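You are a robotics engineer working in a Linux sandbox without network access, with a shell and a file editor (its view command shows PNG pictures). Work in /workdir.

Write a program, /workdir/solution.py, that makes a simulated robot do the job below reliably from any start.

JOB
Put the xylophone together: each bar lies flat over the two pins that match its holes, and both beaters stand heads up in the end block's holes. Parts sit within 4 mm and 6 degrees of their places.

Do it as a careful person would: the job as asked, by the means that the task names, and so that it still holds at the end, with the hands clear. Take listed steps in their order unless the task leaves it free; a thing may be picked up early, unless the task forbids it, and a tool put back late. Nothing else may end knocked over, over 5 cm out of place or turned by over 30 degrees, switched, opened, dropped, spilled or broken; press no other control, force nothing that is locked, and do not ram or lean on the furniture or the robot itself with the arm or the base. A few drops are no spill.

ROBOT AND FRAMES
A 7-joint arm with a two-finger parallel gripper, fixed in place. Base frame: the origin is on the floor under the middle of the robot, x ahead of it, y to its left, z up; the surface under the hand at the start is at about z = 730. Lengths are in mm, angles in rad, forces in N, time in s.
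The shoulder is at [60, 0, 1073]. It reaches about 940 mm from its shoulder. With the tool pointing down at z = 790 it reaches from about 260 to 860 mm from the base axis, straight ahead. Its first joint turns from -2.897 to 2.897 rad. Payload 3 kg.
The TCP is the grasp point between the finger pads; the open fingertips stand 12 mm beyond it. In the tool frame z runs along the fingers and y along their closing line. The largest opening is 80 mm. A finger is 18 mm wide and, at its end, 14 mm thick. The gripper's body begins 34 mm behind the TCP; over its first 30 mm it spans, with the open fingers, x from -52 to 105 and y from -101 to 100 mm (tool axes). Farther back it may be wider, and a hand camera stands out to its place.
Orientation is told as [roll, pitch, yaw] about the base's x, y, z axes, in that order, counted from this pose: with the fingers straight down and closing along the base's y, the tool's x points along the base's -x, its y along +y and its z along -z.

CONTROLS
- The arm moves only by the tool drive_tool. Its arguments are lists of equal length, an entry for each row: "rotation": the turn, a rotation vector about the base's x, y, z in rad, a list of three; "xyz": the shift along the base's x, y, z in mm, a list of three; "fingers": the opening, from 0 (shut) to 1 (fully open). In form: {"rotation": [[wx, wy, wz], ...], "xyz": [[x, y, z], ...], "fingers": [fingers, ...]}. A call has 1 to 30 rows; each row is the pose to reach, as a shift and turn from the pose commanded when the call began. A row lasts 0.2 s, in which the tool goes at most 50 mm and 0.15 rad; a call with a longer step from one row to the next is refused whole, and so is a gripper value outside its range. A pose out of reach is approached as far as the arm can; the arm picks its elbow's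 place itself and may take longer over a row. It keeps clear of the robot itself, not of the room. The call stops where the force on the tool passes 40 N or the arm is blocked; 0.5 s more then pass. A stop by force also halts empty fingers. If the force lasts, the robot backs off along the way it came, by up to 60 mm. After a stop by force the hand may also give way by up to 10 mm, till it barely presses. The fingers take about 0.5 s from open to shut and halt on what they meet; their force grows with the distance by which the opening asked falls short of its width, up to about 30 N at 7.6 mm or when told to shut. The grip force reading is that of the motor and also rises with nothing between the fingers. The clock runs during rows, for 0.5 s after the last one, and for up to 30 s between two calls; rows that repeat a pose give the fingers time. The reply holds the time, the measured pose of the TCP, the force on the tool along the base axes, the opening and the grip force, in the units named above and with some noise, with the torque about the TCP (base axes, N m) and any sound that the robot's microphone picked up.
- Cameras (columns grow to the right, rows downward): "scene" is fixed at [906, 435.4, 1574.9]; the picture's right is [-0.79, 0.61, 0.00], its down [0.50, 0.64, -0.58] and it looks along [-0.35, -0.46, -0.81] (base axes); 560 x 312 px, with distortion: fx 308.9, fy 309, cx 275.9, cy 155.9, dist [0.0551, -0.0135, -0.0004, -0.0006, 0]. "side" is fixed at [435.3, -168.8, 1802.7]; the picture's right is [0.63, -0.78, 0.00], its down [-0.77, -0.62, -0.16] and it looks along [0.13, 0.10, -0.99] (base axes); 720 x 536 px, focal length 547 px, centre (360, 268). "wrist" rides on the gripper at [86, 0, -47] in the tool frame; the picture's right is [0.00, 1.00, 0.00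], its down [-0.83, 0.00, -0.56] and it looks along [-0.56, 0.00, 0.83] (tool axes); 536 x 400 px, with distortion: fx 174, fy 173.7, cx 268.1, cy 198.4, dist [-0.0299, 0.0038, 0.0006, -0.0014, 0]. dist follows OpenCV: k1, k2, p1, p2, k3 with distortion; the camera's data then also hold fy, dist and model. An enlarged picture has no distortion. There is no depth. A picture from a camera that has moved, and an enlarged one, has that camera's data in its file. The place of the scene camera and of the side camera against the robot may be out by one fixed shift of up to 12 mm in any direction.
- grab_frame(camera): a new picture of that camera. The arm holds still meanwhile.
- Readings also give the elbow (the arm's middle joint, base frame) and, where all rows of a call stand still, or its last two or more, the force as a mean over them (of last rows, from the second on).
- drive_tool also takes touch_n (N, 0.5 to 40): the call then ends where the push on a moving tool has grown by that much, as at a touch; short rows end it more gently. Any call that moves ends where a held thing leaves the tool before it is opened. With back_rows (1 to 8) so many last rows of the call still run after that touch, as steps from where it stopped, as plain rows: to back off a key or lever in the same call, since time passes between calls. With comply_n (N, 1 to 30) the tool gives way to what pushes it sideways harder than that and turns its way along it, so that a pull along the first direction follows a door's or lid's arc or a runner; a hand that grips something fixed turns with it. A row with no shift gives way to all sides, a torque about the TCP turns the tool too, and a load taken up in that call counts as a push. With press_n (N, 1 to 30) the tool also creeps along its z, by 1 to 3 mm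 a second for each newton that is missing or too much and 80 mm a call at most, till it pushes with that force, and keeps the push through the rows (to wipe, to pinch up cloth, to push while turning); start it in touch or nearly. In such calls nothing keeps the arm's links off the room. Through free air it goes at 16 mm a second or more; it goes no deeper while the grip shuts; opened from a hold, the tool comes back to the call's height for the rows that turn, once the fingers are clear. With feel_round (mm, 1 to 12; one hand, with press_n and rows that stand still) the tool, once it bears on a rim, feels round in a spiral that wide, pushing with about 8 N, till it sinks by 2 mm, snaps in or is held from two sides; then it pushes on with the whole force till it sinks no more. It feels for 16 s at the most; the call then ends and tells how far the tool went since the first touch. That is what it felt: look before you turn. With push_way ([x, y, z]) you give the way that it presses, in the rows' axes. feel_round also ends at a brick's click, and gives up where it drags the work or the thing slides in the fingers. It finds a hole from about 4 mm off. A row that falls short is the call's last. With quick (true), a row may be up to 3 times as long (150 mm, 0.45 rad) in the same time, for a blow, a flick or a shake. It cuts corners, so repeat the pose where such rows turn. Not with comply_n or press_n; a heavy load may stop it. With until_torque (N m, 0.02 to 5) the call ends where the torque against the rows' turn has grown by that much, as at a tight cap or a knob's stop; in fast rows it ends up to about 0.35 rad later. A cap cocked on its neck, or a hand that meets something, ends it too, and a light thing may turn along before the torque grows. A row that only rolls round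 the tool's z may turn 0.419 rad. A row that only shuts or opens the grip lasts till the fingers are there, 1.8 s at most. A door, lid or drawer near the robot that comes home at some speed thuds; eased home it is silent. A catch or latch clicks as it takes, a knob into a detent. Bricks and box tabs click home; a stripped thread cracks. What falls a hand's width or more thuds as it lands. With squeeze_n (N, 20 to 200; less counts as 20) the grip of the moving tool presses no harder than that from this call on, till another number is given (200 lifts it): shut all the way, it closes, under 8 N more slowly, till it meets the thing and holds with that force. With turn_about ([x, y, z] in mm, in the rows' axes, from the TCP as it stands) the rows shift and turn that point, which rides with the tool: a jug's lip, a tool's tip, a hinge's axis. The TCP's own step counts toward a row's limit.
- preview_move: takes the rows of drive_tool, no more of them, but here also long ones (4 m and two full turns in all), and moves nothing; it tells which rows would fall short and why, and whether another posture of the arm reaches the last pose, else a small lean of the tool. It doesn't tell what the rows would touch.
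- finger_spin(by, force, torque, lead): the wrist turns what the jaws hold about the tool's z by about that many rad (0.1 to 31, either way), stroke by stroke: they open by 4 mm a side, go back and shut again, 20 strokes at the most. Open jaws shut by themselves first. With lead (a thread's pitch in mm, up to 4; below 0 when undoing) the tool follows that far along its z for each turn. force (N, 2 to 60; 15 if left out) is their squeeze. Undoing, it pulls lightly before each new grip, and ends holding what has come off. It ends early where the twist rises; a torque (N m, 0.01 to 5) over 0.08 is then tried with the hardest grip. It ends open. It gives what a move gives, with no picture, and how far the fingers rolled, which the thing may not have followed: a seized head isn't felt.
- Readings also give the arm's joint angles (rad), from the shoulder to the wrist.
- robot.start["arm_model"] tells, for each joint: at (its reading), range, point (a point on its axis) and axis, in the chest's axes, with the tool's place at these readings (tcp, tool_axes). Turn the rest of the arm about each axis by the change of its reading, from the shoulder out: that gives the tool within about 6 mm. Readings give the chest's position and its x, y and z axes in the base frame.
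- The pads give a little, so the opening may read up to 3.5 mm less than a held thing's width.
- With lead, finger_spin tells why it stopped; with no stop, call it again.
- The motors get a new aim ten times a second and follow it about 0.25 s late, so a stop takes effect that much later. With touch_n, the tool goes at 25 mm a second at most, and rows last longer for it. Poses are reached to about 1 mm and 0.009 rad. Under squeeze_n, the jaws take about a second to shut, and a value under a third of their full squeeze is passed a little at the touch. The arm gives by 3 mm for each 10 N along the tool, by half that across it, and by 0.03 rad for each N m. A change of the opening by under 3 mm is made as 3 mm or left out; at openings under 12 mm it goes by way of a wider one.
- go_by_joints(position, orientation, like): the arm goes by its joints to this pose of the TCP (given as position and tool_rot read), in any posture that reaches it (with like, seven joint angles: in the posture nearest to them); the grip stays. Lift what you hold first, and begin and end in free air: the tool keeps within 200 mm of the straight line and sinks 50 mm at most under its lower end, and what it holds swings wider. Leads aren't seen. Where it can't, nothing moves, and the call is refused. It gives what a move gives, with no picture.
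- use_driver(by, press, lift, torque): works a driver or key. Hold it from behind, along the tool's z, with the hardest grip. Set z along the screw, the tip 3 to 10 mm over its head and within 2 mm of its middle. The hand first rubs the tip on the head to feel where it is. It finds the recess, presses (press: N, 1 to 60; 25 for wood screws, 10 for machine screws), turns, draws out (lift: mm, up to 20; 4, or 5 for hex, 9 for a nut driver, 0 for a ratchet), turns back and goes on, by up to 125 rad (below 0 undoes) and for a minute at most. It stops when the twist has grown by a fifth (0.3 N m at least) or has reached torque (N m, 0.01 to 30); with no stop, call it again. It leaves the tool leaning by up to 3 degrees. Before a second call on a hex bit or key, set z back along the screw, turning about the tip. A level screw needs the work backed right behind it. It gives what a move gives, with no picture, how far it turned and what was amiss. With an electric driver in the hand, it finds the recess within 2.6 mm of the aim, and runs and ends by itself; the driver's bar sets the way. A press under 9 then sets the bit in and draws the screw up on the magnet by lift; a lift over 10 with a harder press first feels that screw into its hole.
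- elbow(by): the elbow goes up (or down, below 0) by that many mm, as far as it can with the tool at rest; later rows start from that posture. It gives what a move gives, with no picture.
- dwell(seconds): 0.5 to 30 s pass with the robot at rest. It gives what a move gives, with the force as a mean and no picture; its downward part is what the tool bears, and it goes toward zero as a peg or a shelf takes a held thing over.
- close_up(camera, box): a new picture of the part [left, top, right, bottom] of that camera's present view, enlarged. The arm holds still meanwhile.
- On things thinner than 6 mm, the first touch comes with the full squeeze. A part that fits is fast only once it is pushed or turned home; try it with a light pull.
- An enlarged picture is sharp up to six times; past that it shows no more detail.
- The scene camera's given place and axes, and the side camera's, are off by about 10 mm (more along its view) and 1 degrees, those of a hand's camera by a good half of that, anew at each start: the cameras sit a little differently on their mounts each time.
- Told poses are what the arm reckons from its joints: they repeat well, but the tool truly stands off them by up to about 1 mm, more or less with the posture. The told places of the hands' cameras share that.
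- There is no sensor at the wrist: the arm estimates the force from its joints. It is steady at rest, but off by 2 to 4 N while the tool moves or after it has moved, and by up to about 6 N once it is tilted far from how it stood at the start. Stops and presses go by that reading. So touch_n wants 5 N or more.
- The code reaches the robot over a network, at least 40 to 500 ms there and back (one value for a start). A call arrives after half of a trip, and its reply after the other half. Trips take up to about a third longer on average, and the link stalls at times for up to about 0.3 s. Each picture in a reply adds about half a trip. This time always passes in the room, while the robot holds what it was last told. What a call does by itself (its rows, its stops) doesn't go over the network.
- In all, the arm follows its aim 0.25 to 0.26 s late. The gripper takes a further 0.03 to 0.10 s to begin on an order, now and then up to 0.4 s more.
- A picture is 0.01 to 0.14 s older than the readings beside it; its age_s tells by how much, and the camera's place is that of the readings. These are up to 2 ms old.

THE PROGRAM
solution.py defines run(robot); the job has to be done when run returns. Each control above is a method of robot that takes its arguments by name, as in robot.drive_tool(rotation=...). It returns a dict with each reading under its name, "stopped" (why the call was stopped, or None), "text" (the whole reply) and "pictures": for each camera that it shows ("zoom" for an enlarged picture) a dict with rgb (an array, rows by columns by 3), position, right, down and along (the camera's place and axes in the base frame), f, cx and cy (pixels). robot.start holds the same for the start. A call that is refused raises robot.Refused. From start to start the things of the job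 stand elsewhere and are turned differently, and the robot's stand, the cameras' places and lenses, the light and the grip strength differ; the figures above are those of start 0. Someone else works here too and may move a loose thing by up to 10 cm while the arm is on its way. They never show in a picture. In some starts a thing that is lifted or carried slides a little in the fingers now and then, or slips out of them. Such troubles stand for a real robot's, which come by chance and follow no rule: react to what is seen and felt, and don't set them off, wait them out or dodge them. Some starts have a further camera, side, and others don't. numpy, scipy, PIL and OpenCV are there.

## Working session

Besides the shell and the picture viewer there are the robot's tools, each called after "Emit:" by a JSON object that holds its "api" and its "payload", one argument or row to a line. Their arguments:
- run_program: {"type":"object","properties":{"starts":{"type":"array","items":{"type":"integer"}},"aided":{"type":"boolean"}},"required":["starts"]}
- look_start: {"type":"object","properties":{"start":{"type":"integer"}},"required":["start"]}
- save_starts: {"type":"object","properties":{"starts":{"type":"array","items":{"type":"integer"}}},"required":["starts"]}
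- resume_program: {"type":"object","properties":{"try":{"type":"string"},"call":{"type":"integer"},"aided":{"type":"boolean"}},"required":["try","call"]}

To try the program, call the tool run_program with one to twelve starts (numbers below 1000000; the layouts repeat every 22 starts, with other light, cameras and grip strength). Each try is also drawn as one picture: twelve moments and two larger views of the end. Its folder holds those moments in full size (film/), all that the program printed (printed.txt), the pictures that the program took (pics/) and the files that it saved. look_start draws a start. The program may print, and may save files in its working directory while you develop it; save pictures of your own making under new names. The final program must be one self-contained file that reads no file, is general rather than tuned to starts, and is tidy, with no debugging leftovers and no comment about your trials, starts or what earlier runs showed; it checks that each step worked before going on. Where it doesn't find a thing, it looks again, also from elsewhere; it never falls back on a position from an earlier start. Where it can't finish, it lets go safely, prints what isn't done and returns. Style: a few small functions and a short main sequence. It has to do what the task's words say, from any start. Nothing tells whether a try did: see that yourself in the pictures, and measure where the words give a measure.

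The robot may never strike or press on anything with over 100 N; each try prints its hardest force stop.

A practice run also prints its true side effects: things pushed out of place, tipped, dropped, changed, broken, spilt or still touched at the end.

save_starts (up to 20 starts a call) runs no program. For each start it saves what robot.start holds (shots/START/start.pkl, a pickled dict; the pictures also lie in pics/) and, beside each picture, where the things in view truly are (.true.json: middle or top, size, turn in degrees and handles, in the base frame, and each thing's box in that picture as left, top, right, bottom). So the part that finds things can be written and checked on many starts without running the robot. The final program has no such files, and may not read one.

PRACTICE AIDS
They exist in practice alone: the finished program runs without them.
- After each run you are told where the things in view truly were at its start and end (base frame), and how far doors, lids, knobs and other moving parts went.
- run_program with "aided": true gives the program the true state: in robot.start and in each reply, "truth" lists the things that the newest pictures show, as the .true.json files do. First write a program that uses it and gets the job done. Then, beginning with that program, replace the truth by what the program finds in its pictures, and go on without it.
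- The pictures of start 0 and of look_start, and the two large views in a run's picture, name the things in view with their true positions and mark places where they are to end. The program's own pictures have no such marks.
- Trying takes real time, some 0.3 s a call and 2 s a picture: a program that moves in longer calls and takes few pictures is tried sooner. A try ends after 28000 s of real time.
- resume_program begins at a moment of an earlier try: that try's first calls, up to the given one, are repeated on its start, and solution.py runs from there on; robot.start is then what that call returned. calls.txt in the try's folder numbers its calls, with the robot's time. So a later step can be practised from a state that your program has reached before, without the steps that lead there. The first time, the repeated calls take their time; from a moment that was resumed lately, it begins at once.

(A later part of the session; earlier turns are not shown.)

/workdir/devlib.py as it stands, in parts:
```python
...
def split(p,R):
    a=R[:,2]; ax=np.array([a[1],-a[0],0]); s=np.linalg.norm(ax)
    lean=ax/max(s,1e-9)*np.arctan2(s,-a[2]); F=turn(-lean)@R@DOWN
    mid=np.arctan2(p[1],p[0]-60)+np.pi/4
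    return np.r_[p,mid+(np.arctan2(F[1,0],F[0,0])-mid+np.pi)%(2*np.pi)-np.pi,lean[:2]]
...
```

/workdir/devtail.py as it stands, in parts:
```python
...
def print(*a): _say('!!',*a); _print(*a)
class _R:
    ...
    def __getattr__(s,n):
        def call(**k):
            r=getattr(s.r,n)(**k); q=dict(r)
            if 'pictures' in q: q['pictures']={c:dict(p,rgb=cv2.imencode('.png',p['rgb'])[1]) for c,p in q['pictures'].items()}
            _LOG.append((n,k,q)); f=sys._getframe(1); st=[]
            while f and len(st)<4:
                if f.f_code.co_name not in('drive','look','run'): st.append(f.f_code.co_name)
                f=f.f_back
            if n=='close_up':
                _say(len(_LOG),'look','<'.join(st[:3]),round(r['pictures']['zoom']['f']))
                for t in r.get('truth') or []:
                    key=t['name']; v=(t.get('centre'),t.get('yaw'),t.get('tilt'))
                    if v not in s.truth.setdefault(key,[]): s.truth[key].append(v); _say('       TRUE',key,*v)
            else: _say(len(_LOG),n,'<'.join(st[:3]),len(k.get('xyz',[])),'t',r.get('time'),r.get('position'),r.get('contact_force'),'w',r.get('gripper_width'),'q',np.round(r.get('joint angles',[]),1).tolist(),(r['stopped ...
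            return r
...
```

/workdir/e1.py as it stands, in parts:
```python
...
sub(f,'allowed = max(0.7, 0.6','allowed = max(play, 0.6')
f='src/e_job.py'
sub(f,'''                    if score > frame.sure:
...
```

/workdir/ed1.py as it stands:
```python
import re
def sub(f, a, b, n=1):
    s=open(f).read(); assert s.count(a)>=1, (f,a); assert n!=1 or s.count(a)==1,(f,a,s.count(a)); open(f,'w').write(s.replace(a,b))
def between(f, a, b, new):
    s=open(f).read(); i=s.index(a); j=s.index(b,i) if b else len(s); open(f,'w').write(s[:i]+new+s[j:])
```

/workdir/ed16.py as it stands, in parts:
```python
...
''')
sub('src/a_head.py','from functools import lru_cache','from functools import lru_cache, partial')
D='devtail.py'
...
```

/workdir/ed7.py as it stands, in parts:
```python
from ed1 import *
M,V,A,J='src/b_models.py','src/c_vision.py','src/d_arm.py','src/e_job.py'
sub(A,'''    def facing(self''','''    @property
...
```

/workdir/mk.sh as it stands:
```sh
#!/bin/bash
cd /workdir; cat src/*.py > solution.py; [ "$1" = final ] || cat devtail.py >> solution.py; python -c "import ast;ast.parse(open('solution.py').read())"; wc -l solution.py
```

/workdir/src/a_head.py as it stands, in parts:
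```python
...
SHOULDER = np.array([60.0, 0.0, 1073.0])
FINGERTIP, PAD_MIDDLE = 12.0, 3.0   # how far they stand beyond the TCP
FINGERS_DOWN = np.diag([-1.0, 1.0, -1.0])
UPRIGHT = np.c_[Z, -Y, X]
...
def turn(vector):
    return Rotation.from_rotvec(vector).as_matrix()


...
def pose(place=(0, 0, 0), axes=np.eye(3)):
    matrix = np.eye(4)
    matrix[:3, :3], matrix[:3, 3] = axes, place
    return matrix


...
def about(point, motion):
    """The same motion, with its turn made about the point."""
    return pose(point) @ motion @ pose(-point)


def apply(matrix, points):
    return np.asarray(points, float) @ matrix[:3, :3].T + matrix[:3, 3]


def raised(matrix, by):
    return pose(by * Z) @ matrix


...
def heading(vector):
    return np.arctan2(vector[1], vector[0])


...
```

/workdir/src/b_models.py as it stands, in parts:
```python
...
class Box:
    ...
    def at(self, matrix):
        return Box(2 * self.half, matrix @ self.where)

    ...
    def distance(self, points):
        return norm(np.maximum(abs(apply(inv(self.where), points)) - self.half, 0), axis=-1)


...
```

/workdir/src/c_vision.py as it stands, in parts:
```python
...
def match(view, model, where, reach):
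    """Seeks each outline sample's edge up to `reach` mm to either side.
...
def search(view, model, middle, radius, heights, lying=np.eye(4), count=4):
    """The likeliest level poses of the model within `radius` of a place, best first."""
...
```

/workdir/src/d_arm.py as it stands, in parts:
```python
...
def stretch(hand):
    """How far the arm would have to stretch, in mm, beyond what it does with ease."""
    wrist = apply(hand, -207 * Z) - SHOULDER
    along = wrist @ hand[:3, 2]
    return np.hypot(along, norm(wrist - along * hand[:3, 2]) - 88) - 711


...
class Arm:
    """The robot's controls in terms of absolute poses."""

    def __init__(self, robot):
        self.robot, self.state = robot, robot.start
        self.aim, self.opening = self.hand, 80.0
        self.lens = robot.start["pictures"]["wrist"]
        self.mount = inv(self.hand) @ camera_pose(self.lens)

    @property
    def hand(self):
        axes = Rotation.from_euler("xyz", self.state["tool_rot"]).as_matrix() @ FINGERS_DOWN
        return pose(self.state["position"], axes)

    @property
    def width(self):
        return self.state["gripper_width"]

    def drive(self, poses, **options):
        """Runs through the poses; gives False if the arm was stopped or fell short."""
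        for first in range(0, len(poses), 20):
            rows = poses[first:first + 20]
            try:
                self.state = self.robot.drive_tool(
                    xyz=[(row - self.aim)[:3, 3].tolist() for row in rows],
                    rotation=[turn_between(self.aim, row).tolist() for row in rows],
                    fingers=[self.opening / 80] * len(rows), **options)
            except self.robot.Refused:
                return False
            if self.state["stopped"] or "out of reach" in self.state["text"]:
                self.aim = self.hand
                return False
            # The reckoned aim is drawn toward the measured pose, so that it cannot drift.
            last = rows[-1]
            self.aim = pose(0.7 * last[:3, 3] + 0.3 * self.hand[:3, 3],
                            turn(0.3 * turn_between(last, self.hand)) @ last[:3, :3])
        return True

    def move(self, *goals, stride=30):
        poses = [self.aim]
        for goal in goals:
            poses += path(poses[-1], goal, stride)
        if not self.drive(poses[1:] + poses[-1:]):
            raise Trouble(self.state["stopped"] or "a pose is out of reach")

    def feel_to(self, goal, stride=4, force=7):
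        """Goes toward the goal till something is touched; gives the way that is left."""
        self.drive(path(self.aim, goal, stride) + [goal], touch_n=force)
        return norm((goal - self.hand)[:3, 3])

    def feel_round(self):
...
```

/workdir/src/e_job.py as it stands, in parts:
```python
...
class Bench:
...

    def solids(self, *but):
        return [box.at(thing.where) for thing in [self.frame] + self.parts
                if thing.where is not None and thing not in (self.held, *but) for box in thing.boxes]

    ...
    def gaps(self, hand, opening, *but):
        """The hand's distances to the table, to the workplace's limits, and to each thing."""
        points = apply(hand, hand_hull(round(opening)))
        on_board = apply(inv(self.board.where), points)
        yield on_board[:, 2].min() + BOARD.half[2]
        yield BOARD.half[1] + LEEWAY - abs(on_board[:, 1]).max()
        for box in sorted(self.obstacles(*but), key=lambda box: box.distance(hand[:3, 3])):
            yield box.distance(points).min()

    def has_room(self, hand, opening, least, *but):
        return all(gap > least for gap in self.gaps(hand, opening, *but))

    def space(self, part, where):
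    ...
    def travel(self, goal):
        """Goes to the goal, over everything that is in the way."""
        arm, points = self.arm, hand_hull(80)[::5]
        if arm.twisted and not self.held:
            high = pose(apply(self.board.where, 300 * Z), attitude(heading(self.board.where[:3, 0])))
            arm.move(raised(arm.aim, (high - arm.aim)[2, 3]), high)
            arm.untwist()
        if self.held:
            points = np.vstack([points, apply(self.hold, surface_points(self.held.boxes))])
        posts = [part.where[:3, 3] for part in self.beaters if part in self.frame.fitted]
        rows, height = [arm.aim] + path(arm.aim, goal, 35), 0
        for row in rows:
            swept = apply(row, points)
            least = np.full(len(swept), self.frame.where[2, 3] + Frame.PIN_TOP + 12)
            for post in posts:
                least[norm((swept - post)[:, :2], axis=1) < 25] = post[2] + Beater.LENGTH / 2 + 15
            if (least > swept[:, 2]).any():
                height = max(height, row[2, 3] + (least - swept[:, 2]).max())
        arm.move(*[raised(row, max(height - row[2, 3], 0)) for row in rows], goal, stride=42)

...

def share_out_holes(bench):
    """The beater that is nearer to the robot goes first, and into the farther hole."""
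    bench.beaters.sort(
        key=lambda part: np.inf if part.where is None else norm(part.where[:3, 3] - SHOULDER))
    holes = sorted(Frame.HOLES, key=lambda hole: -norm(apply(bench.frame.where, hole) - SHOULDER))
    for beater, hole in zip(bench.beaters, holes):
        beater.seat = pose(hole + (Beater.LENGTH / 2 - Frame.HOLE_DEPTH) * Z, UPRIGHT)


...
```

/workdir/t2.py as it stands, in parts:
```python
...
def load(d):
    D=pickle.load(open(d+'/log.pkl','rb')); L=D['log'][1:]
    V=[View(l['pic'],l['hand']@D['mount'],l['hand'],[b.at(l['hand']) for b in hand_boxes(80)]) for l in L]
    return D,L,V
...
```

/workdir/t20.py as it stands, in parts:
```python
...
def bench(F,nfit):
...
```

View /workdir/runs/040_start909862/film.png

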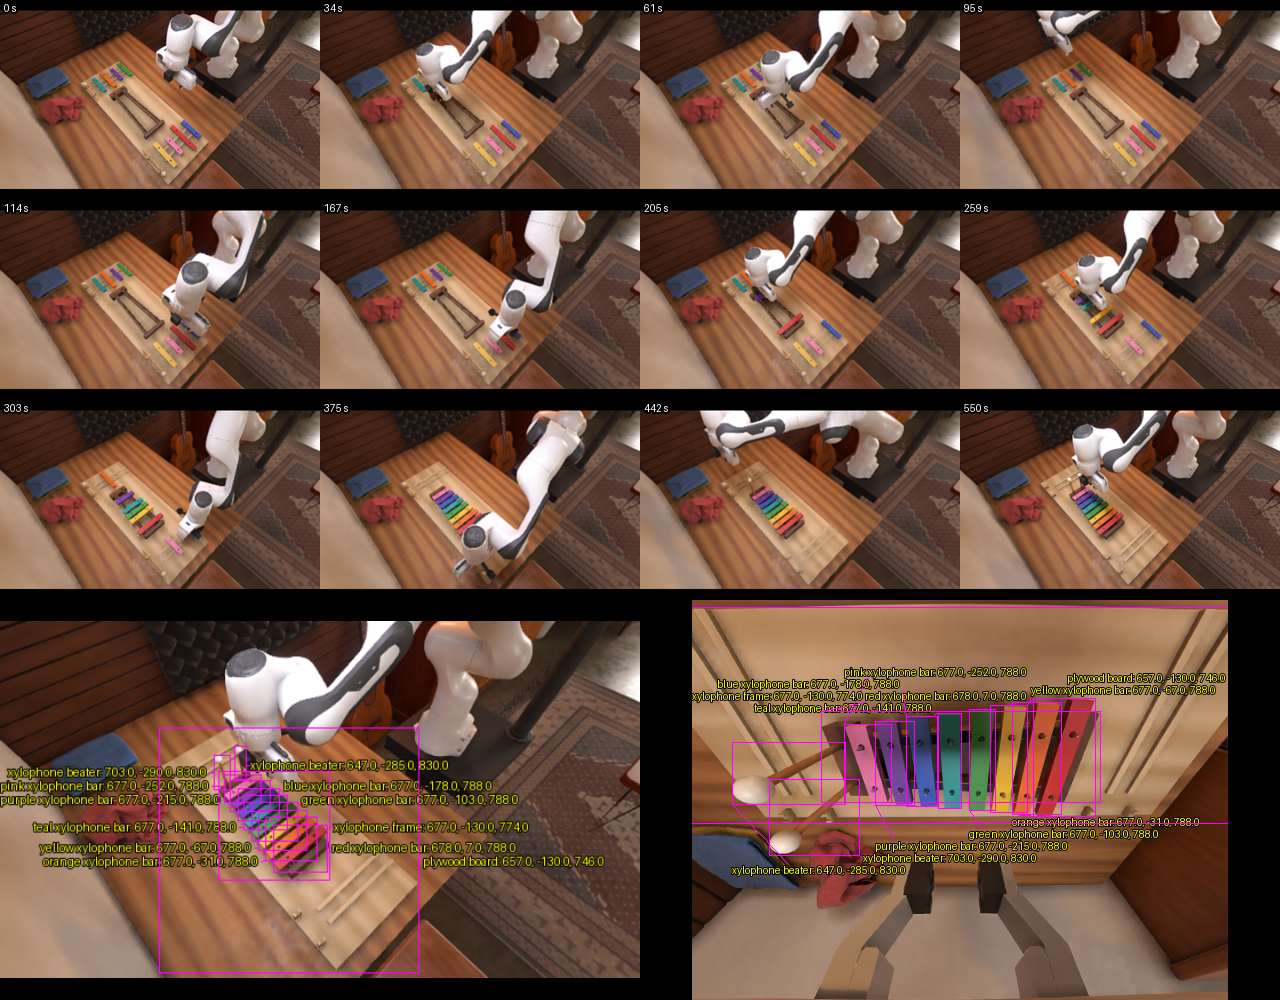

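```bash
cd /workdir && cat t42.py; python - <<'E'
import glob,re,pickle,numpy as np
for d in sorted(glob.glob('runs/03[3-9]_*')):
    try: L=open(d+'/trace.txt').read().split('\n')
    except: continue
    for i,l in enumerate(L):
        m=re.match(r'(\d+) drive_tool feel_to<take_hold\S+ (\d+) t \S+ \[(.*?)\]',l)
        if m:
            p=eval(m[3])
            if p[0]>760 and p[1]<-380:
                print(d); print('\n'.join(x[:250] for x in L[i-5:i+4]))
                s,log=pickle.load(open(d+'/log.pkl','rb')); n,k,r=log[int(m[1])-1]
                print(k['xyz'][-1],k['rotation'][-1]); print(r['text'])
E
```

```text
# how far short do take_hold approaches end?
import glob,re,pickle,numpy as np
R=[]
for d in sorted(glob.glob('runs/026*')+glob.glob('runs/03[2-9]*')):
    try: s,L=pickle.load(open(d+'/log.pkl','rb'))
    except: continue
    tr=open(d+'/trace.txt').read()
    for m in re.finditer(r'^(\d+) drive_tool feel_to<take_hold',tr,re.M):
        i=int(m[1]); n,k,r=L[i-1]; p=next(q for _,_,q in L[i-2::-1] if 'position' in q)
        e=np.array(r['position'])-p['position']-k['xyz'][-1]
        R.append((round(np.linalg.norm(e),1),d[5:],i,r['position'],e.round(1).tolist(),bool(r['stopped'])))
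for r in sorted(R,reverse=True)[:14]: print(r)
print(len(R),np.median([r[0] for r in R]))
runs/034_start4009
189 drive_tool move<travel<hover_over 9 t 419.5 [791.1, -422.0, 828.5] [1.2, 0.5, 2.9] w 17.3 q [-0.4, 1.2, -0.3, 0.9, 0.7, 0.8, -2.5]  
190 look confirm<hover_over<pick_up 276
    CONF beater True 0.88 792.0 -415.8 761.2 -90.3 0.0 0.0
191 drive_tool move<pick_up<fit_part 3 t 421.1 [783.1, -414.2, 784.7] [0.5, 0.0, 1.2] w 17.3 q [-0.4, 1.3, -0.3, 0.9, 0.7, 0.8, -2.5]  
    GRASP 1.6 -0.0 1.0 0.0 0.0 20.6 lean [0.35, -0.0, -0.94] open 17
192 drive_tool feel_to<take_hold<take_hold 8 t 423.4 [793.4, -414.8, 766.7] [1.3, 0.2, 1.2] w 17.3 q [-0.4, 1.4, -0.3, 0.8, 0.7, 0.8, -2.4]  
!! beater: the fingers do not get hold of it
193 drive_tool grip<recover<fit_part 3 t 424.6 [793.4, -414.9, 766.7] [1.4, 0.2, 1.3] w 17.3 q [-0.4, 1.4, -0.3, 0.8, 0.7, 0.8, -2.4]  
194 drive_tool back_off<recover<fit_part 5 t 426.2 [773.9, -413.7, 808.8] [1.5, 0.4, 1.0] w 17.3 q [-0.4, 1.2, -0.3, 1.1, 0.7, 0.7, -2.5]  
[8.486883655532552, -0.03928356895033858, -22.498272377259696] [-0.001499026363018095, 0.0003048291208603304, -0.0008539351673665784]
time: 423.4
position: [793.4, -414.8, 766.7]
tool_rot: [-0.365, 0.005, 1.567]
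contact_force: [1.3, 0.2, 1.2]
moment: [-0.4, 0.26, -0.11]
gripper_width: 17.3
gripper_force: 0.1
joint angles: [-0.387, 1.36, -0.328, 0.775, 0.679, 0.775, -2.409]
elbow: [350.9, -147.0, 1062.9]
joints allow a turn about the tool's z of: [4.538, -1.396]
the forearm leant on something, up to 12 N
chest position: [-0.3, 0.1, 1073.1]
chest axes: [[1.0, 0.0, 0.0003], [0.0, 1.0, -0.0001], [-0.0003, 0.0001, 1.0]]
runs/034_start4009
204 look look_round<<genexpr><see_part 254
    ROUND beater True 0.60 792.7 -415.5 761.7 -90.5 0.4 0.0
205 drive_tool move<travel<pick_up 8 t 481.3 [792.1, -421.8, 827.3] [1.0, 0.4, 1.0] w 17.3 q [-0.4, 1.2, -0.3, 0.9, 0.7, 0.8, -2.4]  
206 drive_tool move<pick_up<fit_part 3 t 482.5 [783.0, -421.4, 784.7] [0.8, -0.4, 2.0] w 17.3 q [-0.4, 1.2, -0.3, 0.9, 0.7, 0.7, -2.5]  
    GRASP -6.4 0.0 1.0 0.0 -0.0 22.9 lean [0.39, -0.01, -0.92] open 17
207 drive_tool feel_to<take_hold<take_hold 7 t 484.5 [793.2, -421.9, 765.1] [0.5, -0.4, 1.8] w 17.3 q [-0.4, 1.4, -0.3, 0.8, 0.7, 0.7, -2.4]  
208 drive_tool grip<take_hold<take_hold 3 t 485.9 [792.5, -422.0, 764.6] [1.5, -0.5, 2.9] w 6.5 q [-0.4, 1.4, -0.3, 0.8, 0.7, 0.7, -2.4]  
    HOLD -6.4 0.0 1.0 0.0 -0.0 0.0
209 drive_tool move<pick_up<fit_part 6 t 487.7 [791.7, -421.7, 811.3] [1.6, 0.5, 1.0] w 6.5 q [-0.4, 1.2, -0.3, 0.9, 0.7, 0.8, -2.4]  
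[9.315048193788584, -0.31728580622706204, -22.09137215995645] [0.0006250124232043821, -7.1508576628122965e-06, 0.0014134081647687547]
time: 484.5
position: [793.2, -421.9, 765.1]
tool_rot: [-0.403, 0.011, 1.559]
contact_force: [0.5, -0.4, 1.8]
moment: [-0.07, 0.26, -0.11]
gripper_width: 17.3
gripper_force: 0.2
joint angles: [-0.414, 1.354, -0.278, 0.791, 0.663, 0.723, -2.428]
elbow: [349.0, -151.1, 1063.0]
joints allow a turn about the tool's z of: [4.538, -1.222]
the forearm leant on something, up to 11 N
chest position: [-0.2, 0.1, 1073.1]
chest axes: [[1.0, 0.0, 0.0002], [0.0, 1.0, -0.0001], [-0.0002, 0.0001, 1.0]]
runs/035_start4009
177 drive_tool move<travel<hover_over 9 t 406.4 [792.3, -422.3, 827.9] [0.3, 0.3, 1.6] w 16.5 q [-0.3, 1.3, -0.6, 0.9, 1.0, 0.9, -2.5]  
178 look confirm<hover_over<pick_up 273
    CONF beater True 0.90 792.4 -415.6 761.9 -90.2 0.0 0.0
179 drive_tool move<pick_up<fit_part 3 t 408.1 [782.4, -422.1, 784.8] [-0.1, -0.6, 1.2] w 16.5 q [-0.3, 1.3, -0.5, 0.9, 1.0, 0.8, -2.6]  
    GRASP -6.4 0.0 1.0 -0.0 0.0 22.9 lean [0.39, -0.0, -0.92] open 17
180 drive_tool feel_to<take_hold<take_hold 7 t 410.1 [792.3, -422.3, 762.8] [1.7, 0.9, 1.4] w 16.5 q [-0.3, 1.4, -0.5, 0.8, 1.0, 0.8, -2.5]  
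181 drive_tool grip<take_hold<take_hold 3 t 411.5 [792.3, -422.3, 762.8] [1.4, -0.1, 1.3] w 6.7 q [-0.3, 1.4, -0.5, 0.8, 1.0, 0.8, -2.5]  
    HOLD -6.7 0.0 0.8 -0.0 0.0 0.0
182 drive_tool move<pick_up<fit_part 6 t 413.3 [791.8, -421.6, 812.5] [1.0, 0.1, 0.6] w 6.7 q [-0.3, 1.3, -0.6, 0.9, 1.0, 0.8, -2.5]  
[9.408516070434302, -0.012158617500460878, -22.06884102852041] [-6.665101013396695e-17, 6.28121610651128e-17, 0.00013106005325881555]
time: 410.1
position: [792.3, -422.3, 762.8]
tool_rot: [-0.4, 0.0, 1.566]
contact_force: [1.7, 0.9, 1.4]
moment: [-0.28, 0.27, -0.02]
gripper_width: 16.5
gripper_force: 0.1
joint angles: [-0.318, 1.414, -0.534, 0.752, 0.965, 0.81, -2.501]
elbow: [354.1, -140.9, 1052.0]
joints allow a turn about the tool's z of: [4.538, -1.222]
chest position: [-0.0, -0.0, 1073.1]
chest axes: [[1.0, 0.0, 0.0], [0.0, 1.0, 0.0], [0.0, 0.0, 1.0]]
runs/036_start5002
203 drive_tool move<travel<hover_over 9 t 572.6 [792.1, -422.2, 830.1] [-0.8, -1.5, -0.6] w 16.5 q [-0.3, 1.2, -0.5, 0.9, 0.9, 0.9, -2.5]  
204 look confirm<hover_over<pick_up 289
    CONF beater True 0.96 792.8 -415.1 760.8 -90.1 0.0 0.0
205 drive_tool move<pick_up<fit_part 3 t 575.0 [783.7, -413.4, 783.6] [0.0, -0.6, 0.6] w 16.5 q [-0.3, 1.3, -0.5, 0.9, 0.9, 0.8, -2.5]  
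    GRASP 1.6 -0.0 1.0 0.0 0.0 20.6 lean [0.35, -0.0, -0.94] open 17
206 drive_tool feel_to<take_hold<take_hold 7 t 577.3 [794.1, -414.1, 766.9] [-0.1, -1.4, -1.6] w 16.5 q [-0.3, 1.4, -0.5, 0.7, 0.9, 0.8, -2.5]  
207 drive_tool grip<take_hold<take_hold 3 t 579.0 [792.8, -414.6, 766.3] [-2.7, -2.3, -2.0] w 6.3 q [-0.3, 1.4, -0.5, 0.8, 0.9, 0.8, -2.5]  
    HOLD 0.5 0.0 5.1 0.0 0.1 0.0
208 drive_tool move<pick_up<fit_part 5 t 580.9 [792.4, -412.9, 809.4] [0.5, -0.8, -1.8] w 6.3 q [-0.3, 1.3, -0.5, 0.9, 0.9, 0.9, -2.5]  
[8.539899649227777, -0.04942878490322755, -22.270721169789226] [1.1045248761890795e-16, 8.032279330117393e-17, -0.000824845006565933]
time: 577.3
position: [794.1, -414.1, 766.9]
tool_rot: [-0.365, 0.002, 1.573]
contact_force: [-0.1, -1.4, -1.6]
moment: [0.29, -0.24, 0.2]
gripper_width: 16.5
gripper_force: 0.0
joint angles: [-0.319, 1.4, -0.508, 0.749, 0.885, 0.833, -2.457]
elbow: [354.9, -140.0, 1056.0]
joints allow a turn about the tool's z of: [4.538, -1.222]
the forearm leant on something, up to 12 N
chest position: [-0.2, 0.1, 1073.0]
chest axes: [[1.0, 0.0, 0.0003], [0.0, 1.0, -0.0001], [-0.0003, 0.0001, 1.0]]
runs/036_start912345
179 drive_tool move<travel<hover_over 10 t 415.4 [791.8, -422.0, 828.5] [-1.3, -1.0, -1.6] w 16.8 q [-0.3, 1.2, -0.6, 0.9, 1.0, 0.8, -2.5]  
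180 look confirm<hover_over<pick_up 246
    CONF beater True 0.92 792.1 -416.1 761.7 -90.2 0.0 0.0
181 drive_tool move<pick_up<fit_part 3 t 417.6 [783.7, -414.6, 785.1] [-1.1, -0.8, -0.8] w 16.8 q [-0.3, 1.3, -0.5, 0.9, 0.9, 0.8, -2.5]  
    GRASP 1.6 0.0 1.0 0.0 -0.0 20.6 lean [0.35, -0.0, -0.94] open 17
182 drive_tool feel_to<take_hold<take_hold 7 t 419.9 [792.9, -414.7, 766.8] [-2.0, 0.3, -0.4] w 16.8 q [-0.3, 1.4, -0.5, 0.8, 0.9, 0.8, -2.5]  
183 drive_tool grip<take_hold<take_hold 3 t 421.5 [792.5, -414.7, 765.7] [-5.9, 2.0, 0.0] w 6.7 q [-0.3, 1.4, -0.5, 0.8, 0.9, 0.8, -2.5]  
    HOLD 1.4 0.0 3.6 0.0 -0.0 0.0
184 drive_tool move<pick_up<fit_part 6 t 423.6 [791.4, -414.5, 810.5] [-1.6, 0.4, -1.8] w 6.7 q [-0.2, 1.3, -0.6, 0.9, 1.0, 0.9, -2.5]  
[8.344578843437148, -0.0005898387902334434, -22.47122393106838] [4.22205675613963e-06, 0.0017999951388990578, -0.0003295564061446689]
time: 419.9
position: [792.9, -414.7, 766.8]
tool_rot: [-0.368, 0.002, 1.569]
contact_force: [-2.0, 0.3, -0.4]
moment: [-0.09, -0.17, 0.07]
gripper_width: 16.8
gripper_force: 0.1
joint angles: [-0.305, 1.401, -0.538, 0.759, 0.927, 0.833, -2.47]
elbow: [356.0, -137.0, 1055.9]
joints allow a turn about the tool's z of: [4.538, -1.222]
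the forearm leant on something, up to 11 N
chest position: [-0.2, 0.1, 1072.9]
chest axes: [[1.0, 0.0, 0.0003], [0.0, 1.0, -0.0001], [-0.0003, 0.0001, 1.0]]
runs/038_start6000
195 drive_tool move<travel<hover_over 10 t 485.3 [791.6, -379.1, 827.8] [-1.5, -1.7, -0.2] w 16.5 q [-0.3, 1.2, -0.4, 0.9, 0.6, 0.9, -2.3]  
196 look confirm<hover_over<pick_up 247
    CONF beater True 0.90 791.9 -365.7 760.7 -90.1 0.0 0.0
197 drive_tool move<pick_up<fit_part 3 t 486.9 [785.7, -380.3, 785.1] [-0.2, -1.5, -0.5] w 16.5 q [-0.3, 1.2, -0.4, 0.9, 0.6, 0.8, -2.3]  
    GRASP -14.4 0.0 1.0 -0.0 -0.0 13.8 lean [0.24, -0.0, -0.97] open 17
198 drive_tool feel_to<take_hold<take_hold 8 t 489.1 [791.6, -380.2, 761.3] [-1.3, -1.9, -0.9] w 16.5 q [-0.3, 1.3, -0.4, 0.8, 0.6, 0.9, -2.3]  
199 drive_tool grip<take_hold<take_hold 3 t 490.4 [791.8, -379.9, 761.5] [-1.4, -1.4, -0.7] w 7.0 q [-0.3, 1.3, -0.4, 0.8, 0.6, 0.9, -2.3]  
    HOLD -14.2 0.0 0.7 0.0 0.1 0.0
200 drive_tool move<pick_up<fit_part 6 t 492.2 [791.4, -380.1, 811.7] [0.5, -1.3, 0.0] w 7.0 q [-0.3, 1.2, -0.4, 0.9, 0.6, 0.9, -2.3]  
[5.768901810651187, 0.04448774178496251, -23.338590144649743] [-0.0008975767379764725, 0.0006036192032619469, 0.0010625525711406706]
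time: 489.1
position: [791.6, -380.2, 761.3]
tool_rot: [-0.241, -0.002, 1.567]
contact_force: [-1.3, -1.9, -0.9]
moment: [0.32, -0.16, 0.1]
gripper_width: 16.5
gripper_force: 0.0
joint angles: [-0.318, 1.333, -0.375, 0.817, 0.611, 0.862, -2.306]
elbow: [360.0, -130.0, 1073.0]
joints allow a turn about the tool's z of: [4.363, -1.396]
chest position: [-0.0, 0.0, 1073.0]
chest axes: [[1.0, 0.0, 0.0], [0.0, 1.0, 0.0], [0.0, 0.0, 1.0]]
```

```bash
cd /workdir && cat > t50.py <<'E'
import glob,re,pickle,collections,sys
known=('time:','position:','tool_rot:','contact_force:','moment:','gripper_width:','gripper_force:','joint angles:','elbow:','joints allow','chest ','mean force:')
C=collections.Counter(); ex={}
for d in sorted(sum((glob.glob('runs/'+p) for p in sys.argv[1:]),[])):
    try: s,L=pickle.load(open(d+'/log.pkl','rb'))
    except Exception: continue
    tr={int(l.split()[0]):l for l in open(d+'/trace.txt') if re.match(r'\d+ ',l)}
    for i,(n,k,r) in enumerate(L):
        for l in r.get('text','').split('\n'):
            if l.startswith(known) or n=='close_up': continue
            key=re.sub(r'-?\d+(\.\d+)?','#',l)[:110]; C[key]+=1
            if re.search('leant|lean|bump|struck|hit|brush|touch',l) and 'stopped in row' not in l: print(d[5:],i+1,tr.get(i+1,'').split()[2:3],r['position'],'elbow',r.get('elbow'),l[:100])
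for k,v in C.most_common(): print(v,k)
E
python t50.py '02[4-9]*' '03*'
```

```text
025_start14 286 ['_drop_drive<feel_round<sink_beater'] [597.2, -236.9, 843.0] elbow [320.0, -148.0, 1203.1] the tool went since the first touch: [-3.3, 1.4, -30.3]
027_start4 585 ['_drop_drive<feel_round<sink_beater'] [650.2, -238.0, 841.0] elbow [339.8, -135.1, 1173.1] the tool went since the first touch: [0.8, 0.1, -3.7]
034_start4001 169 ['feel_round<sink_beater<stand_beater'] [656.6, -138.2, 845.1] elbow [336.1, -98.9, 1217.0] the tool went since the first touch: [0.3, -2.6, -29.4]
034_start4009 192 ['feel_to<take_hold<take_hold'] [793.4, -414.8, 766.7] elbow [350.9, -147.0, 1062.9] the forearm leant on something, up to 12 N
034_start4009 193 ['grip<recover<fit_part'] [793.4, -414.9, 766.7] elbow [350.9, -147.0, 1062.9] the forearm leant on something, up to 12 N
034_start4009 194 ['back_off<recover<fit_part'] [773.9, -413.7, 808.8] elbow [352.0, -135.0, 1129.9] the forearm leant on something, up to 12 N
034_start4009 207 ['feel_to<take_hold<take_hold'] [793.2, -421.9, 765.1] elbow [349.0, -151.1, 1063.0] the forearm leant on something, up to 11 N
034_start4009 208 ['grip<take_hold<take_hold'] [792.5, -422.0, 764.6] elbow [349.1, -151.0, 1065.0] the forearm leant on something, up to 12 N
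034_start4009 209 ['move<pick_up<fit_part'] [791.7, -421.7, 811.3] elbow [352.0, -142.9, 1104.9] the forearm leant on something, up to 7 N
034_start4010 187 ['feel_round<sink_beater<stand_beater'] [624.3, 360.3, 818.8] elbow [369.1, 73.2, 1149.9] the tool went since the first touch: [-2.7, -3.7, -30.6]
036_start5002 206 ['feel_to<take_hold<take_hold'] [794.1, -414.1, 766.9] elbow [354.9, -140.0, 1056.0] the forearm leant on something, up to 12 N
036_start5002 207 ['grip<take_hold<take_hold'] [792.8, -414.6, 766.3] elbow [355.1, -139.0, 1057.9] the forearm leant on something, up to 18 N
036_start5002 208 ['move<pick_up<fit_part'] [792.4, -412.9, 809.4] elbow [359.0, -130.1, 1095.1] the forearm leant on something, up to 13 N
036_start5003 159 ['feel_round<sink_beater<stand_beater'] [667.1, 400.9, 843.4] elbow [377.1, 28.0, 1145.0] the tool went since the first touch: [0.6, -0.6, -1.5]
036_start912345 182 ['feel_to<take_hold<take_hold'] [792.9, -414.7, 766.8] elbow [356.0, -137.0, 1055.9] the forearm leant on something, up to 11 N
036_start912345 183 ['grip<take_hold<take_hold'] [792.5, -414.7, 765.7] elbow [355.1, -138.0, 1055.9] the forearm leant on something, up to 14 N
036_start912345 184 ['move<pick_up<fit_part'] [791.4, -414.5, 810.5] elbow [361.2, -125.2, 1093.0] the forearm leant on something, up to 9 N
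037_start5002 388 ['_drop_drive<feel_to<take_hold'] [794.0, -413.8, 766.3] elbow [359.0, -126.9, 1040.1] the forearm leant on something, up to 14 N
037_start5002 389 ['_drop_drive<grip<take_hold'] [792.5, -414.4, 765.5] elbow [360.0, -125.3, 1040.8] the forearm leant on something, up to 17 N
037_start5002 390 ['_drop_drive<move<pick_up'] [792.0, -413.4, 810.2] elbow [366.9, -112.1, 1076.0] the forearm leant on something, up to 13 N
037_start5003 202 ['_drop_drive<feel_round<sink_beater'] [666.4, 401.2, 842.9] elbow [378.1, 24.1, 1140.9] the tool went since the first touch: [0.0, -0.4, -1.5]
039_start4002 397 ['_drop_drive<feel_round<sink_beater'] [647.9, -188.8, 870.3] elbow [331.0, -108.9, 1219.1] the tool went since the first touch: [-0.7, -0.9, -3.2]
039_start4009 268 ['_drop_drive<feel_to<take_hold'] [793.3, -414.8, 767.0] elbow [352.9, -143.1, 1062.0] the forearm leant on something, up to 12 N
039_start4009 269 ['_drop_drive<grip<take_hold'] [792.8, -415.8, 766.7] elbow [353.0, -144.0, 1059.0] the forearm leant on something, up to 19 N
039_start4009 270 ['_drop_drive<move<pick_up'] [792.1, -413.5, 809.8] elbow [354.9, -137.0, 1100.1] the forearm leant on something, up to 13 N
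296 stopped in row #: the force on the tool changed by as much as was asked; the commanded pose now lies on the ro
70 stops so far: #, the hardest at # N
18 stopped in row #: the held thing left the tool; the commanded pose is now the measured one
18 the forearm leant on something, up to # N
7 the tool went since the first touch: [#, #, #]
5 heard: thud
3 stopped in row #: it sank and bears again, or is held from two sides; the commanded pose is now the measured o
1 stopped in row #: the force on the tool passed its limit at # N (the readings are from after the stop); the co
```

```bash
cd /workdir && cat > solution.py <<'E'
import cv2, numpy as np
def run(robot):
    print(robot.start['text'])
    for cam in ('scene','side'):
        try:
            p=robot.grab_frame(camera=cam)['pictures'][cam]
        except Exception as e:
            print(cam,e); continue
        d=np.array([705,-287,900.])-p['position']
        u=d@p['right']/(d@p['along'])*p['f']+p['cx']; v=d@p['down']/(d@p['along'])*p['f']+p['cy']
        h,w=p['rgb'].shape[:2]; a=w/8; b=h/8
        z=robot.close_up(camera=cam,box=[int(max(u-a,0)),int(max(v-b,0)),int(min(u+a,w)),int(min(v+b,h))])['pictures']['zoom']
        cv2.imwrite(f'lean_{cam}.png',z['rgb'][...,::-1]); print(cam,u,v,p['position'])
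E
```

```text
(no output)
```

Emit:
{"api": "resume_program", "payload": {
  "try": "runs/040_start909862",
  "call": 177
}}

```text
start 909862: the program ran to its end; ended at 433 s after 4 calls; force stops 0; side effects: xylo beater0 is still touched; picture: runs/041_start909862/film.png
truly, at the start (base frame, mm): red xylophone bar middle [597.0, 165.0, 755.0], turned -90.0 degrees; orange xylophone bar middle [662.0, -425.0, 755.0], turned -90.0 degrees; yellow xylophone bar middle [727.0, 165.0, 755.0], turned -90.0 degrees; green xylophone bar middle [532.0, -425.0, 755.0], turned -90.0 degrees; teal xylophone bar middle [727.0, -425.0, 755.0], turned -90.0 degrees; blue xylophone bar middle [532.0, 165.0, 755.0], turned -90.0 degrees; purple xylophone bar middle [597.0, -425.0, 755.0], turned -90.0 degrees; pink xylophone bar middle [662.0, 165.0, 755.0], turned -90.0 degrees; xylophone beater middle [793.0, 155.0, 762.0], turned 0.0 degrees; xylophone beater middle [793.0, -415.0, 762.0], turned 180.0 degrees; xylophone frame middle [677.0, -130.0, 774.0], turned -90.0 degrees; plywood board middle [657.0, -130.0, 746.0], turned -90.0 degrees
truly, at the end (base frame, mm): red xylophone bar middle [678.0, 7.0, 788.0], turned 180.0 degrees; orange xylophone bar middle [677.0, -31.0, 788.0], turned 0.0 degrees; yellow xylophone bar middle [677.0, -67.0, 788.0], turned -180.0 degrees; green xylophone bar middle [677.0, -103.0, 788.0], turned 0.0 degrees; teal xylophone bar middle [677.0, -141.0, 788.0], turned 0.0 degrees; blue xylophone bar middle [676.0, -178.0, 788.0], turned -180.0 degrees; purple xylophone bar middle [677.0, -215.0, 788.0], turned 0.0 degrees; pink xylophone bar middle [677.0, -252.0, 788.0], turned -180.0 degrees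; xylophone beater middle [706.0, -290.0, 830.0], turned -110.0 degrees; xylophone beater middle [793.0, -415.0, 762.0], turned 180.0 degrees; red t-shirt middle [969.0, -417.0, 761.0], its own corners (two of the hem, then the upper outer ends) [[946.0, -446.0, 731.0], [954.0, -382.0, 731.0], [945.0, -330.0, 731.0], [1007.0, -456.0, 731.0]], the middle of its top edge [981.0, -395.0, 788.0], 20% lying open; folded blue t-shirt middle [952.0, -658.0, 761.0], turned -90.0 degrees; folded yellow t-shirt middle [953.0, -663.0, 740.0], turned -91.0 degrees; xylophone frame middle [677.0, -130.0, 774.0], turned -90.0 degrees; plywood board middle [657.0, -130.0, 746.0], turned -90.0 degrees
truly, parts that move: top right linen drawer slides from 0 (shut) to 304 (open) mm: 0 at the start, 0 to 0 on the way, 0 at the end
time: 431.6
position: [794.1, -414.5, 769.4]
tool_rot: [-0.368, 0.007, 1.568]
contact_force: [-0.3, -0.2, 0.7]
moment: [-0.03, -0.12, -0.04]
gripper_width: 16.5
gripper_force: 0.0
joint angles: [-0.354, 1.365, -0.401, 0.778, 0.766, 0.789, -2.433]
elbow: [354.0, -143.1, 1063.0]
joints allow a turn about the tool's z of: [4.538, -1.222]
the forearm leant on something, up to 17 N
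chest position: [-0.4, 0.1, 1073.0]
chest axes: [[1.0, 0.0, 0.0004], [0.0, 1.0, -0.0002], [-0.0004, 0.0002, 1.0]]
scene 193.3476888746557 120.03346234600298 [ 927.9  331.2 1603.6]
side 231.48693032423293 227.64142801803214 [ 729.8  107.7 2135.9]
```

```bash
cd /workdir && cp bak/final_040.py solution.py; python -c "
import cv2,numpy as np
a=cv2.imread('runs/041_start909862/lean_scene.png'); b=cv2.imread('runs/041_start909862/lean_side.png')
h=480; f=lambda i: cv2.resize(i,(int(i.shape[1]*h/i.shape[0]),h))
cv2.imwrite('m.png',np.hstack([f(a),f(b)]))"
```

```text
(no output)
```

View /workdir/m.png

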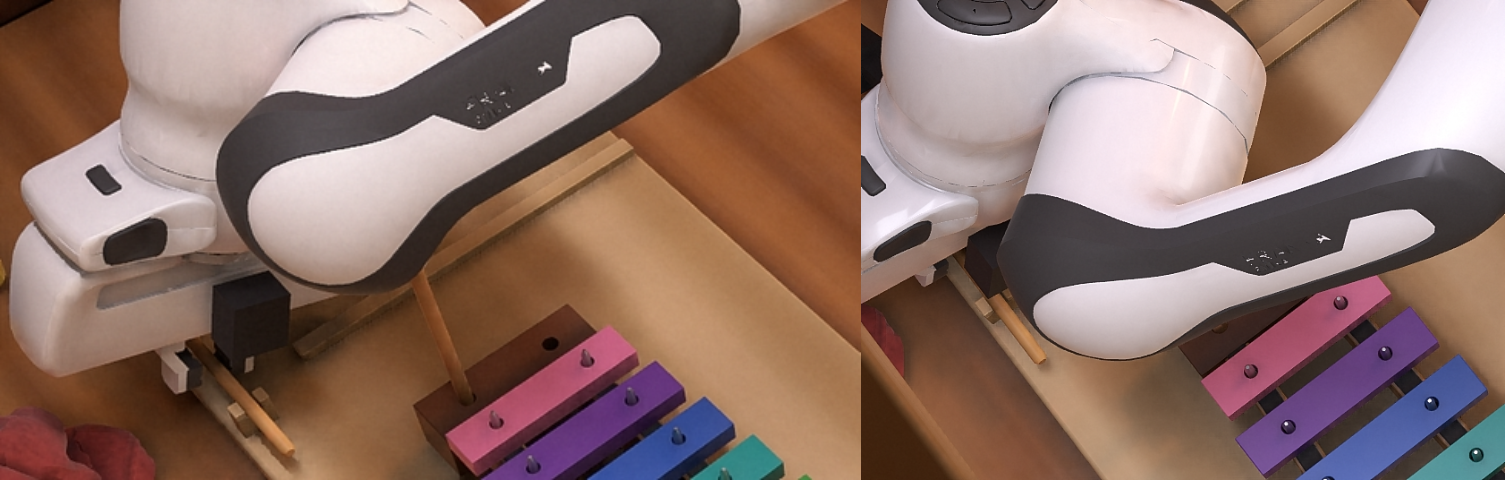

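```bash
cd /workdir && cat > t51.py <<'E'
import glob,re,pickle,sys
exec(''.join(open(f).read() for f in sorted(glob.glob('src/*.py'))))
def fk(am,q):
    J=am['joints'] if 'joints' in am else am
    T=np.eye(4); out=[]
    for j,a in zip(J,q):
        p=np.array(j['point'],float); ax=np.array(j['axis'],float)
        out.append((apply(T,p),T[:3,:3]@ax)); T=T@about(p,pose(axes=turn(ax*(a-j['at']))))
    return out
rows=[]
for d in sorted(glob.glob('runs/03[2-9]*')):
    try: s,L=pickle.load(open(d+'/log.pkl','rb'))
    except Exception: continue
    tr=open(d+'/trace.txt').read().split('\n'); head=None; am=s['arm_model']
    if not rows and d.endswith('50'): print(am)
    for l in tr:
        m=re.match(r' +see_in_seat beater (\S+) \[(.*?)\]',l)
        if m and float(m[1])>.5 and head is None: head=np.array([float(x) for x in m[2].split()[:3]])+68.6*Z
        m=re.match(r'(\d+) drive_tool (\S+)',l)
        if m and head is not None:
            r=L[int(m[1])-1][2]; H=pose(r['position'],Rotation.from_euler('xyz',r['tool_rot']).as_matrix()@FINGERS_DOWN)
            F=H@pose(axes=turn(heading(apply(inv(H),SHOULDER))*Z))
            loc=apply(inv(F),head)
            rows.append((d[5:],int(m[1]),m[2],'leant' in r['text'],loc,r['joint angles']))
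box=Box((150,280,110),pose([95,0,-207]))
rows.sort(key=lambda r:box.distance(r[4]))
for r in rows[:45]: print(r[0],r[1],r[2][:32],r[3],r[4].round(0),round(box.distance(r[4])-11,1),np.round(r[5],1)[2:6])
E
python t51.py
```

```text
033_start3101 178 feel_to<take_hold<take_hold False [ 118.   83. -158.] -11.0 [-0.6  0.8  1.   0.9]
033_start3101 179 grip<take_hold<take_hold False [ 118.   83. -158.] -11.0 [-0.6  0.8  1.   0.9]
034_start4003 192 feel_to<take_hold<take_hold False [ 127.   85. -158.] -11.0 [-0.5  0.8  0.9  0.9]
034_start4003 193 grip<take_hold<take_hold False [ 127.   84. -158.] -11.0 [-0.5  0.8  0.9  0.9]
034_start4004 184 grip<take_hold<take_hold False [ 115.   97. -152.] -11.0 [-0.9  0.8  1.2  1. ]
034_start4008 195 feel_to<take_hold<take_hold False [ 116.   96. -152.] -11.0 [-1.   0.8  1.3  1.1]
034_start4008 196 grip<take_hold<take_hold False [ 116.   96. -152.] -11.0 [-1.   0.8  1.3  1.1]
034_start4009 192 feel_to<take_hold<take_hold True [ 103.   79. -157.] -11.0 [-0.3  0.8  0.7  0.8]
034_start4009 193 grip<recover<fit_part True [ 103.   79. -156.] -11.0 [-0.3  0.8  0.7  0.8]
034_start4009 207 feel_to<take_hold<take_hold True [ 103.   85. -160.] -11.0 [-0.3  0.8  0.7  0.7]
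034_start4009 208 grip<take_hold<take_hold True [ 102.   86. -161.] -11.0 [-0.3  0.8  0.7  0.7]
035_start4009 180 feel_to<take_hold<take_hold False [ 104.   93. -159.] -11.0 [-0.5  0.8  1.   0.8]
035_start4009 181 grip<take_hold<take_hold False [ 104.   93. -159.] -11.0 [-0.5  0.8  1.   0.8]
036_start5002 206 feel_to<take_hold<take_hold True [ 103.   86. -154.] -11.0 [-0.5  0.7  0.9  0.8]
036_start5002 207 grip<take_hold<take_hold True [ 102.   87. -154.] -11.0 [-0.5  0.8  0.9  0.8]
036_start5005 169 feel_to<take_hold<take_hold False [ 119.   96. -154.] -11.0 [-0.1  0.8  0.3  0.8]
036_start5005 170 grip<take_hold<take_hold False [ 119.   96. -153.] -11.0 [-0.1  0.8  0.3  0.8]
036_start5010 198 feel_to<take_hold<take_hold False [ 120.   96. -154.] -11.0 [-0.6  0.8  0.9  0.9]
036_start5010 199 grip<take_hold<take_hold False [ 120.   96. -153.] -11.0 [-0.6  0.8  0.9  0.9]
036_start912345 182 feel_to<take_hold<take_hold True [  99.   83. -154.] -11.0 [-0.5  0.8  0.9  0.8]
036_start912345 183 grip<take_hold<take_hold True [  99.   83. -154.] -11.0 [-0.5  0.8  0.9  0.8]
037_start5002 388 _drop_drive<feel_to<take_hold True [  99.   83. -155.] -11.0 [-0.9  0.7  1.3  1. ]
037_start5002 389 _drop_drive<grip<take_hold True [  98.   84. -155.] -11.0 [-0.9  0.7  1.3  0.9]
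037_start5002 408 _drop_drive<feel_to<take_hold False [ 100.   91. -157.] -11.0 [-0.8  0.7  1.3  0.9]
037_start5002 409 _drop_drive<grip<take_hold False [ 100.   91. -157.] -11.0 [-0.8  0.7  1.3  0.9]
037_start5010 280 _drop_drive<feel_to<take_hold False [ 119.   95. -153.] -11.0 [-0.6  0.8  0.8  0.9]
037_start5010 281 _drop_drive<grip<take_hold False [ 121.   95. -153.] -11.0 [-0.6  0.8  0.8  0.9]
038_start6000 198 feel_to<take_hold<take_hold False [ 118.   99. -153.] -11.0 [-0.4  0.8  0.6  0.9]
038_start6000 199 grip<take_hold<take_hold False [ 118.   98. -153.] -11.0 [-0.4  0.8  0.6  0.9]
038_start6005 170 feel_to<take_hold<take_hold False [ 120.   82. -158.] -11.0 [-0.9  0.8  1.3  1. ]
038_start6005 171 grip<take_hold<take_hold False [ 120.   82. -158.] -11.0 [-0.9  0.8  1.4  1. ]
038_start6006 181 feel_to<take_hold<take_hold False [ 119.   96. -154.] -11.0 [-0.7  0.8  1.   1. ]
038_start6006 182 grip<take_hold<take_hold False [ 119.   96. -154.] -11.0 [-0.7  0.8  1.   1. ]
039_start4009 268 _drop_drive<feel_to<take_hold True [ 103.   82. -155.] -11.0 [-0.4  0.8  0.8  0.8]
039_start4009 269 _drop_drive<grip<take_hold True [ 103.   83. -155.] -11.0 [-0.4  0.8  0.8  0.8]
034_start4004 183 feel_to<take_hold<take_hold False [ 115.   97. -152.] -10.9 [-0.9  0.8  1.2  1. ]
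034_start4007 195 grip<take_hold<take_hold False [ 122.   98. -146.] -4.9 [-0.6  0.9  0.7  1. ]
034_start4007 194 feel_to<take_hold<take_hold False [ 122.   98. -146.] -4.9 [-0.6  0.9  0.7  1. ]
037_start4007 296 _drop_drive<feel_to<take_hold False [ 127.  100. -146.] -4.5 [-0.5  0.8  0.7  1. ]
037_start4007 297 _drop_drive<grip<take_hold False [ 127.  100. -145.] -4.4 [-0.5  0.9  0.7  1. ]
039_start4007 410 _drop_drive<feel_to<take_hold False [ 122.   98. -145.] -4.1 [-0.7  0.8  0.9  1. ]
039_start4007 411 _drop_drive<grip<take_hold False [ 122.   98. -145.] -4.0 [-0.7  0.8  0.9  1. ]
039_start4009 290 _drop_drive<grip<take_hold False [  51.  130. -145.] -3.8 [-0.6  1.2  0.6  0.9]
039_start4009 289 _drop_drive<feel_to<take_hold False [  51.  130. -145.] -3.8 [-0.6  1.2  0.6  0.9]
036_start5007 169 grip<take_hold<take_hold False [ 127.   96. -143.] -2.4 [-0.4  0.8  0.5  1. ]
```

```bash
cd /workdir && python - <<'E'
from ed1 import *
f='src/a_head.py'
sub(f,"""FINGERS_DOWN = np""","""WRIST_BACK, WRIST_ASIDE = 207.0, 88.0   # where the forearm ends: behind the TCP, and off the tool's axis
FINGERS_DOWN = np""")
sub(f,"FINGERTIP, PAD_MIDDLE = 12.0, 3.0   # how","FINGERTIP, PAD_MIDDLE = 12.0, 3.0       # how")
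f='src/d_arm.py'
sub(f,"apply(hand, -207 * Z) - SHOULDER","apply(hand, -WRIST_BACK * Z) - SHOULDER")
sub(f,"""hand[:3, 2]) - 88) - 711
""","""hand[:3, 2]) - WRIST_ASIDE) - 711


def forearm_end(hand):
    \"\"\"The space that the end of the forearm takes, on the shoulder's side of the hand.\"\"\"
    toward = turn(heading(apply(inv(hand), SHOULDER)) * Z)
    return Box((130, 200, 100), hand @ pose(toward @ [WRIST_ASIDE, 30, -WRIST_BACK], toward))
""")
sub(f,"""    def drive(self, poses, **options):
        \"\"\"Runs through the poses; gives False if the arm was stopped or fell short.\"\"\"
""","""    @property
    def bumped(self):
        \"\"\"Whether a link of the arm met something in the last call.\"\"\"
        return "leant on" in self.state["text"]

    def drive(self, poses, **options):
        \"\"\"Runs through the poses; gives False if the arm was stopped, met something or fell short.\"\"\"
""")
sub(f,"""if self.state["stopped"] or "out of reach" in self.state["text"]:""","""if self.state["stopped"] or self.bumped or "out of reach" in self.state["text"]:""")
sub(f,"""or "a pose is out of reach")""","""or "the arm does not get there freely")""")
sub(f,"""        return norm((goal - self.hand)[:3, 3])
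""","""        return np.inf if self.bumped else norm((goal - self.hand)[:3, 3])
""")
f='src/e_job.py'
sub(f,"""    def solids(self, *but):""","""    @property
    def standing(self):
        return [beater for beater in self.beaters if beater in self.frame.fitted]

    def solids(self, *but):""")
sub(f,"""        \"\"\"The hand's distances to the table, to the workplace's limits, and to each thing.\"\"\"
""","""        \"\"\"The hand's distances to the table, the workplace's limits and each thing, and the forearm's.\"\"\"
""")
sub(f,"""            yield box.distance(points).min()

""","""            yield box.distance(points).min()
        for beater in self.standing:
            yield forearm_end(hand).distance(apply(beater.where, beater.BALL)) - beater.HEAD

""")
sub(f,"posts = [part.where[:3, 3] for part in self.beaters if part in self.frame.fitted]","posts = [beater.where[:3, 3] for beater in self.standing]")
between(f,"def share_out_holes(bench):","    holes = sorted(",'''def share_out_holes(bench):
    """The beater by the end block goes first, and into the farther hole: the arm need not cross it."""
    block = bench.frame.ends[0].at(bench.frame.where)
    bench.beaters.sort(key=lambda part: np.inf if part.where is None else block.distance(part.where[:3, 3]))
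''')
sub(f,"""    block = bench.frame.ends[0].at(bench.frame.where)
    bench.beaters.sort(key=lambda part: np.inf if part.where is None else block.distance(part.where[:3, 3]))
""","""    block = bench.frame.ends[0].at(bench.frame.where)
    bench.beaters.sort(
        key=lambda part: np.inf if part.where is None else block.distance(part.where[:3, 3]))
""")
sub('devtail.py',"if 'sound' in l or 'heard' in l","if 'sound' in l or 'leant' in l or 'heard' in l")
E
./mk.sh; awk 'length>106' src/*.py; python - <<'E'
import glob
exec(''.join(open(f).read() for f in sorted(glob.glob('/workdir/src/*.py'))))
H=pose([794.1,-414.5,769.4],Rotation.from_euler('xyz',[-0.368,0.007,1.568]).as_matrix()@FINGERS_DOWN)
print(forearm_end(H).distance([705,-287,899])-11, forearm_end(raised(H,20)).distance([705,-287,899])-11, forearm_end(H).where[:3,3])
E
grep -n "def share_out_holes" -A10 src/e_job.py
```

```text
1521 solution.py
-7.93312574152867 10.727391293144478 [ 669.22459459 -337.43573301  942.49024201]
662:def share_out_holes(bench):
663-    """The beater by the end block goes first, and into the farther hole: the arm need not cross it."""
664-    block = bench.frame.ends[0].at(bench.frame.where)
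665-    bench.beaters.sort(
666-        key=lambda part: np.inf if part.where is None else block.distance(part.where[:3, 3]))
667-    holes = sorted(Frame.HOLES, key=lambda hole: -norm(apply(bench.frame.where, hole) - SHOULDER))
668-    for beater, hole in zip(bench.beaters, holes):
669-        beater.seat = pose(hole + (Beater.LENGTH / 2 - Frame.HOLE_DEPTH) * Z, UPRIGHT)
670-
671-
672-def order_bars(bench):
```

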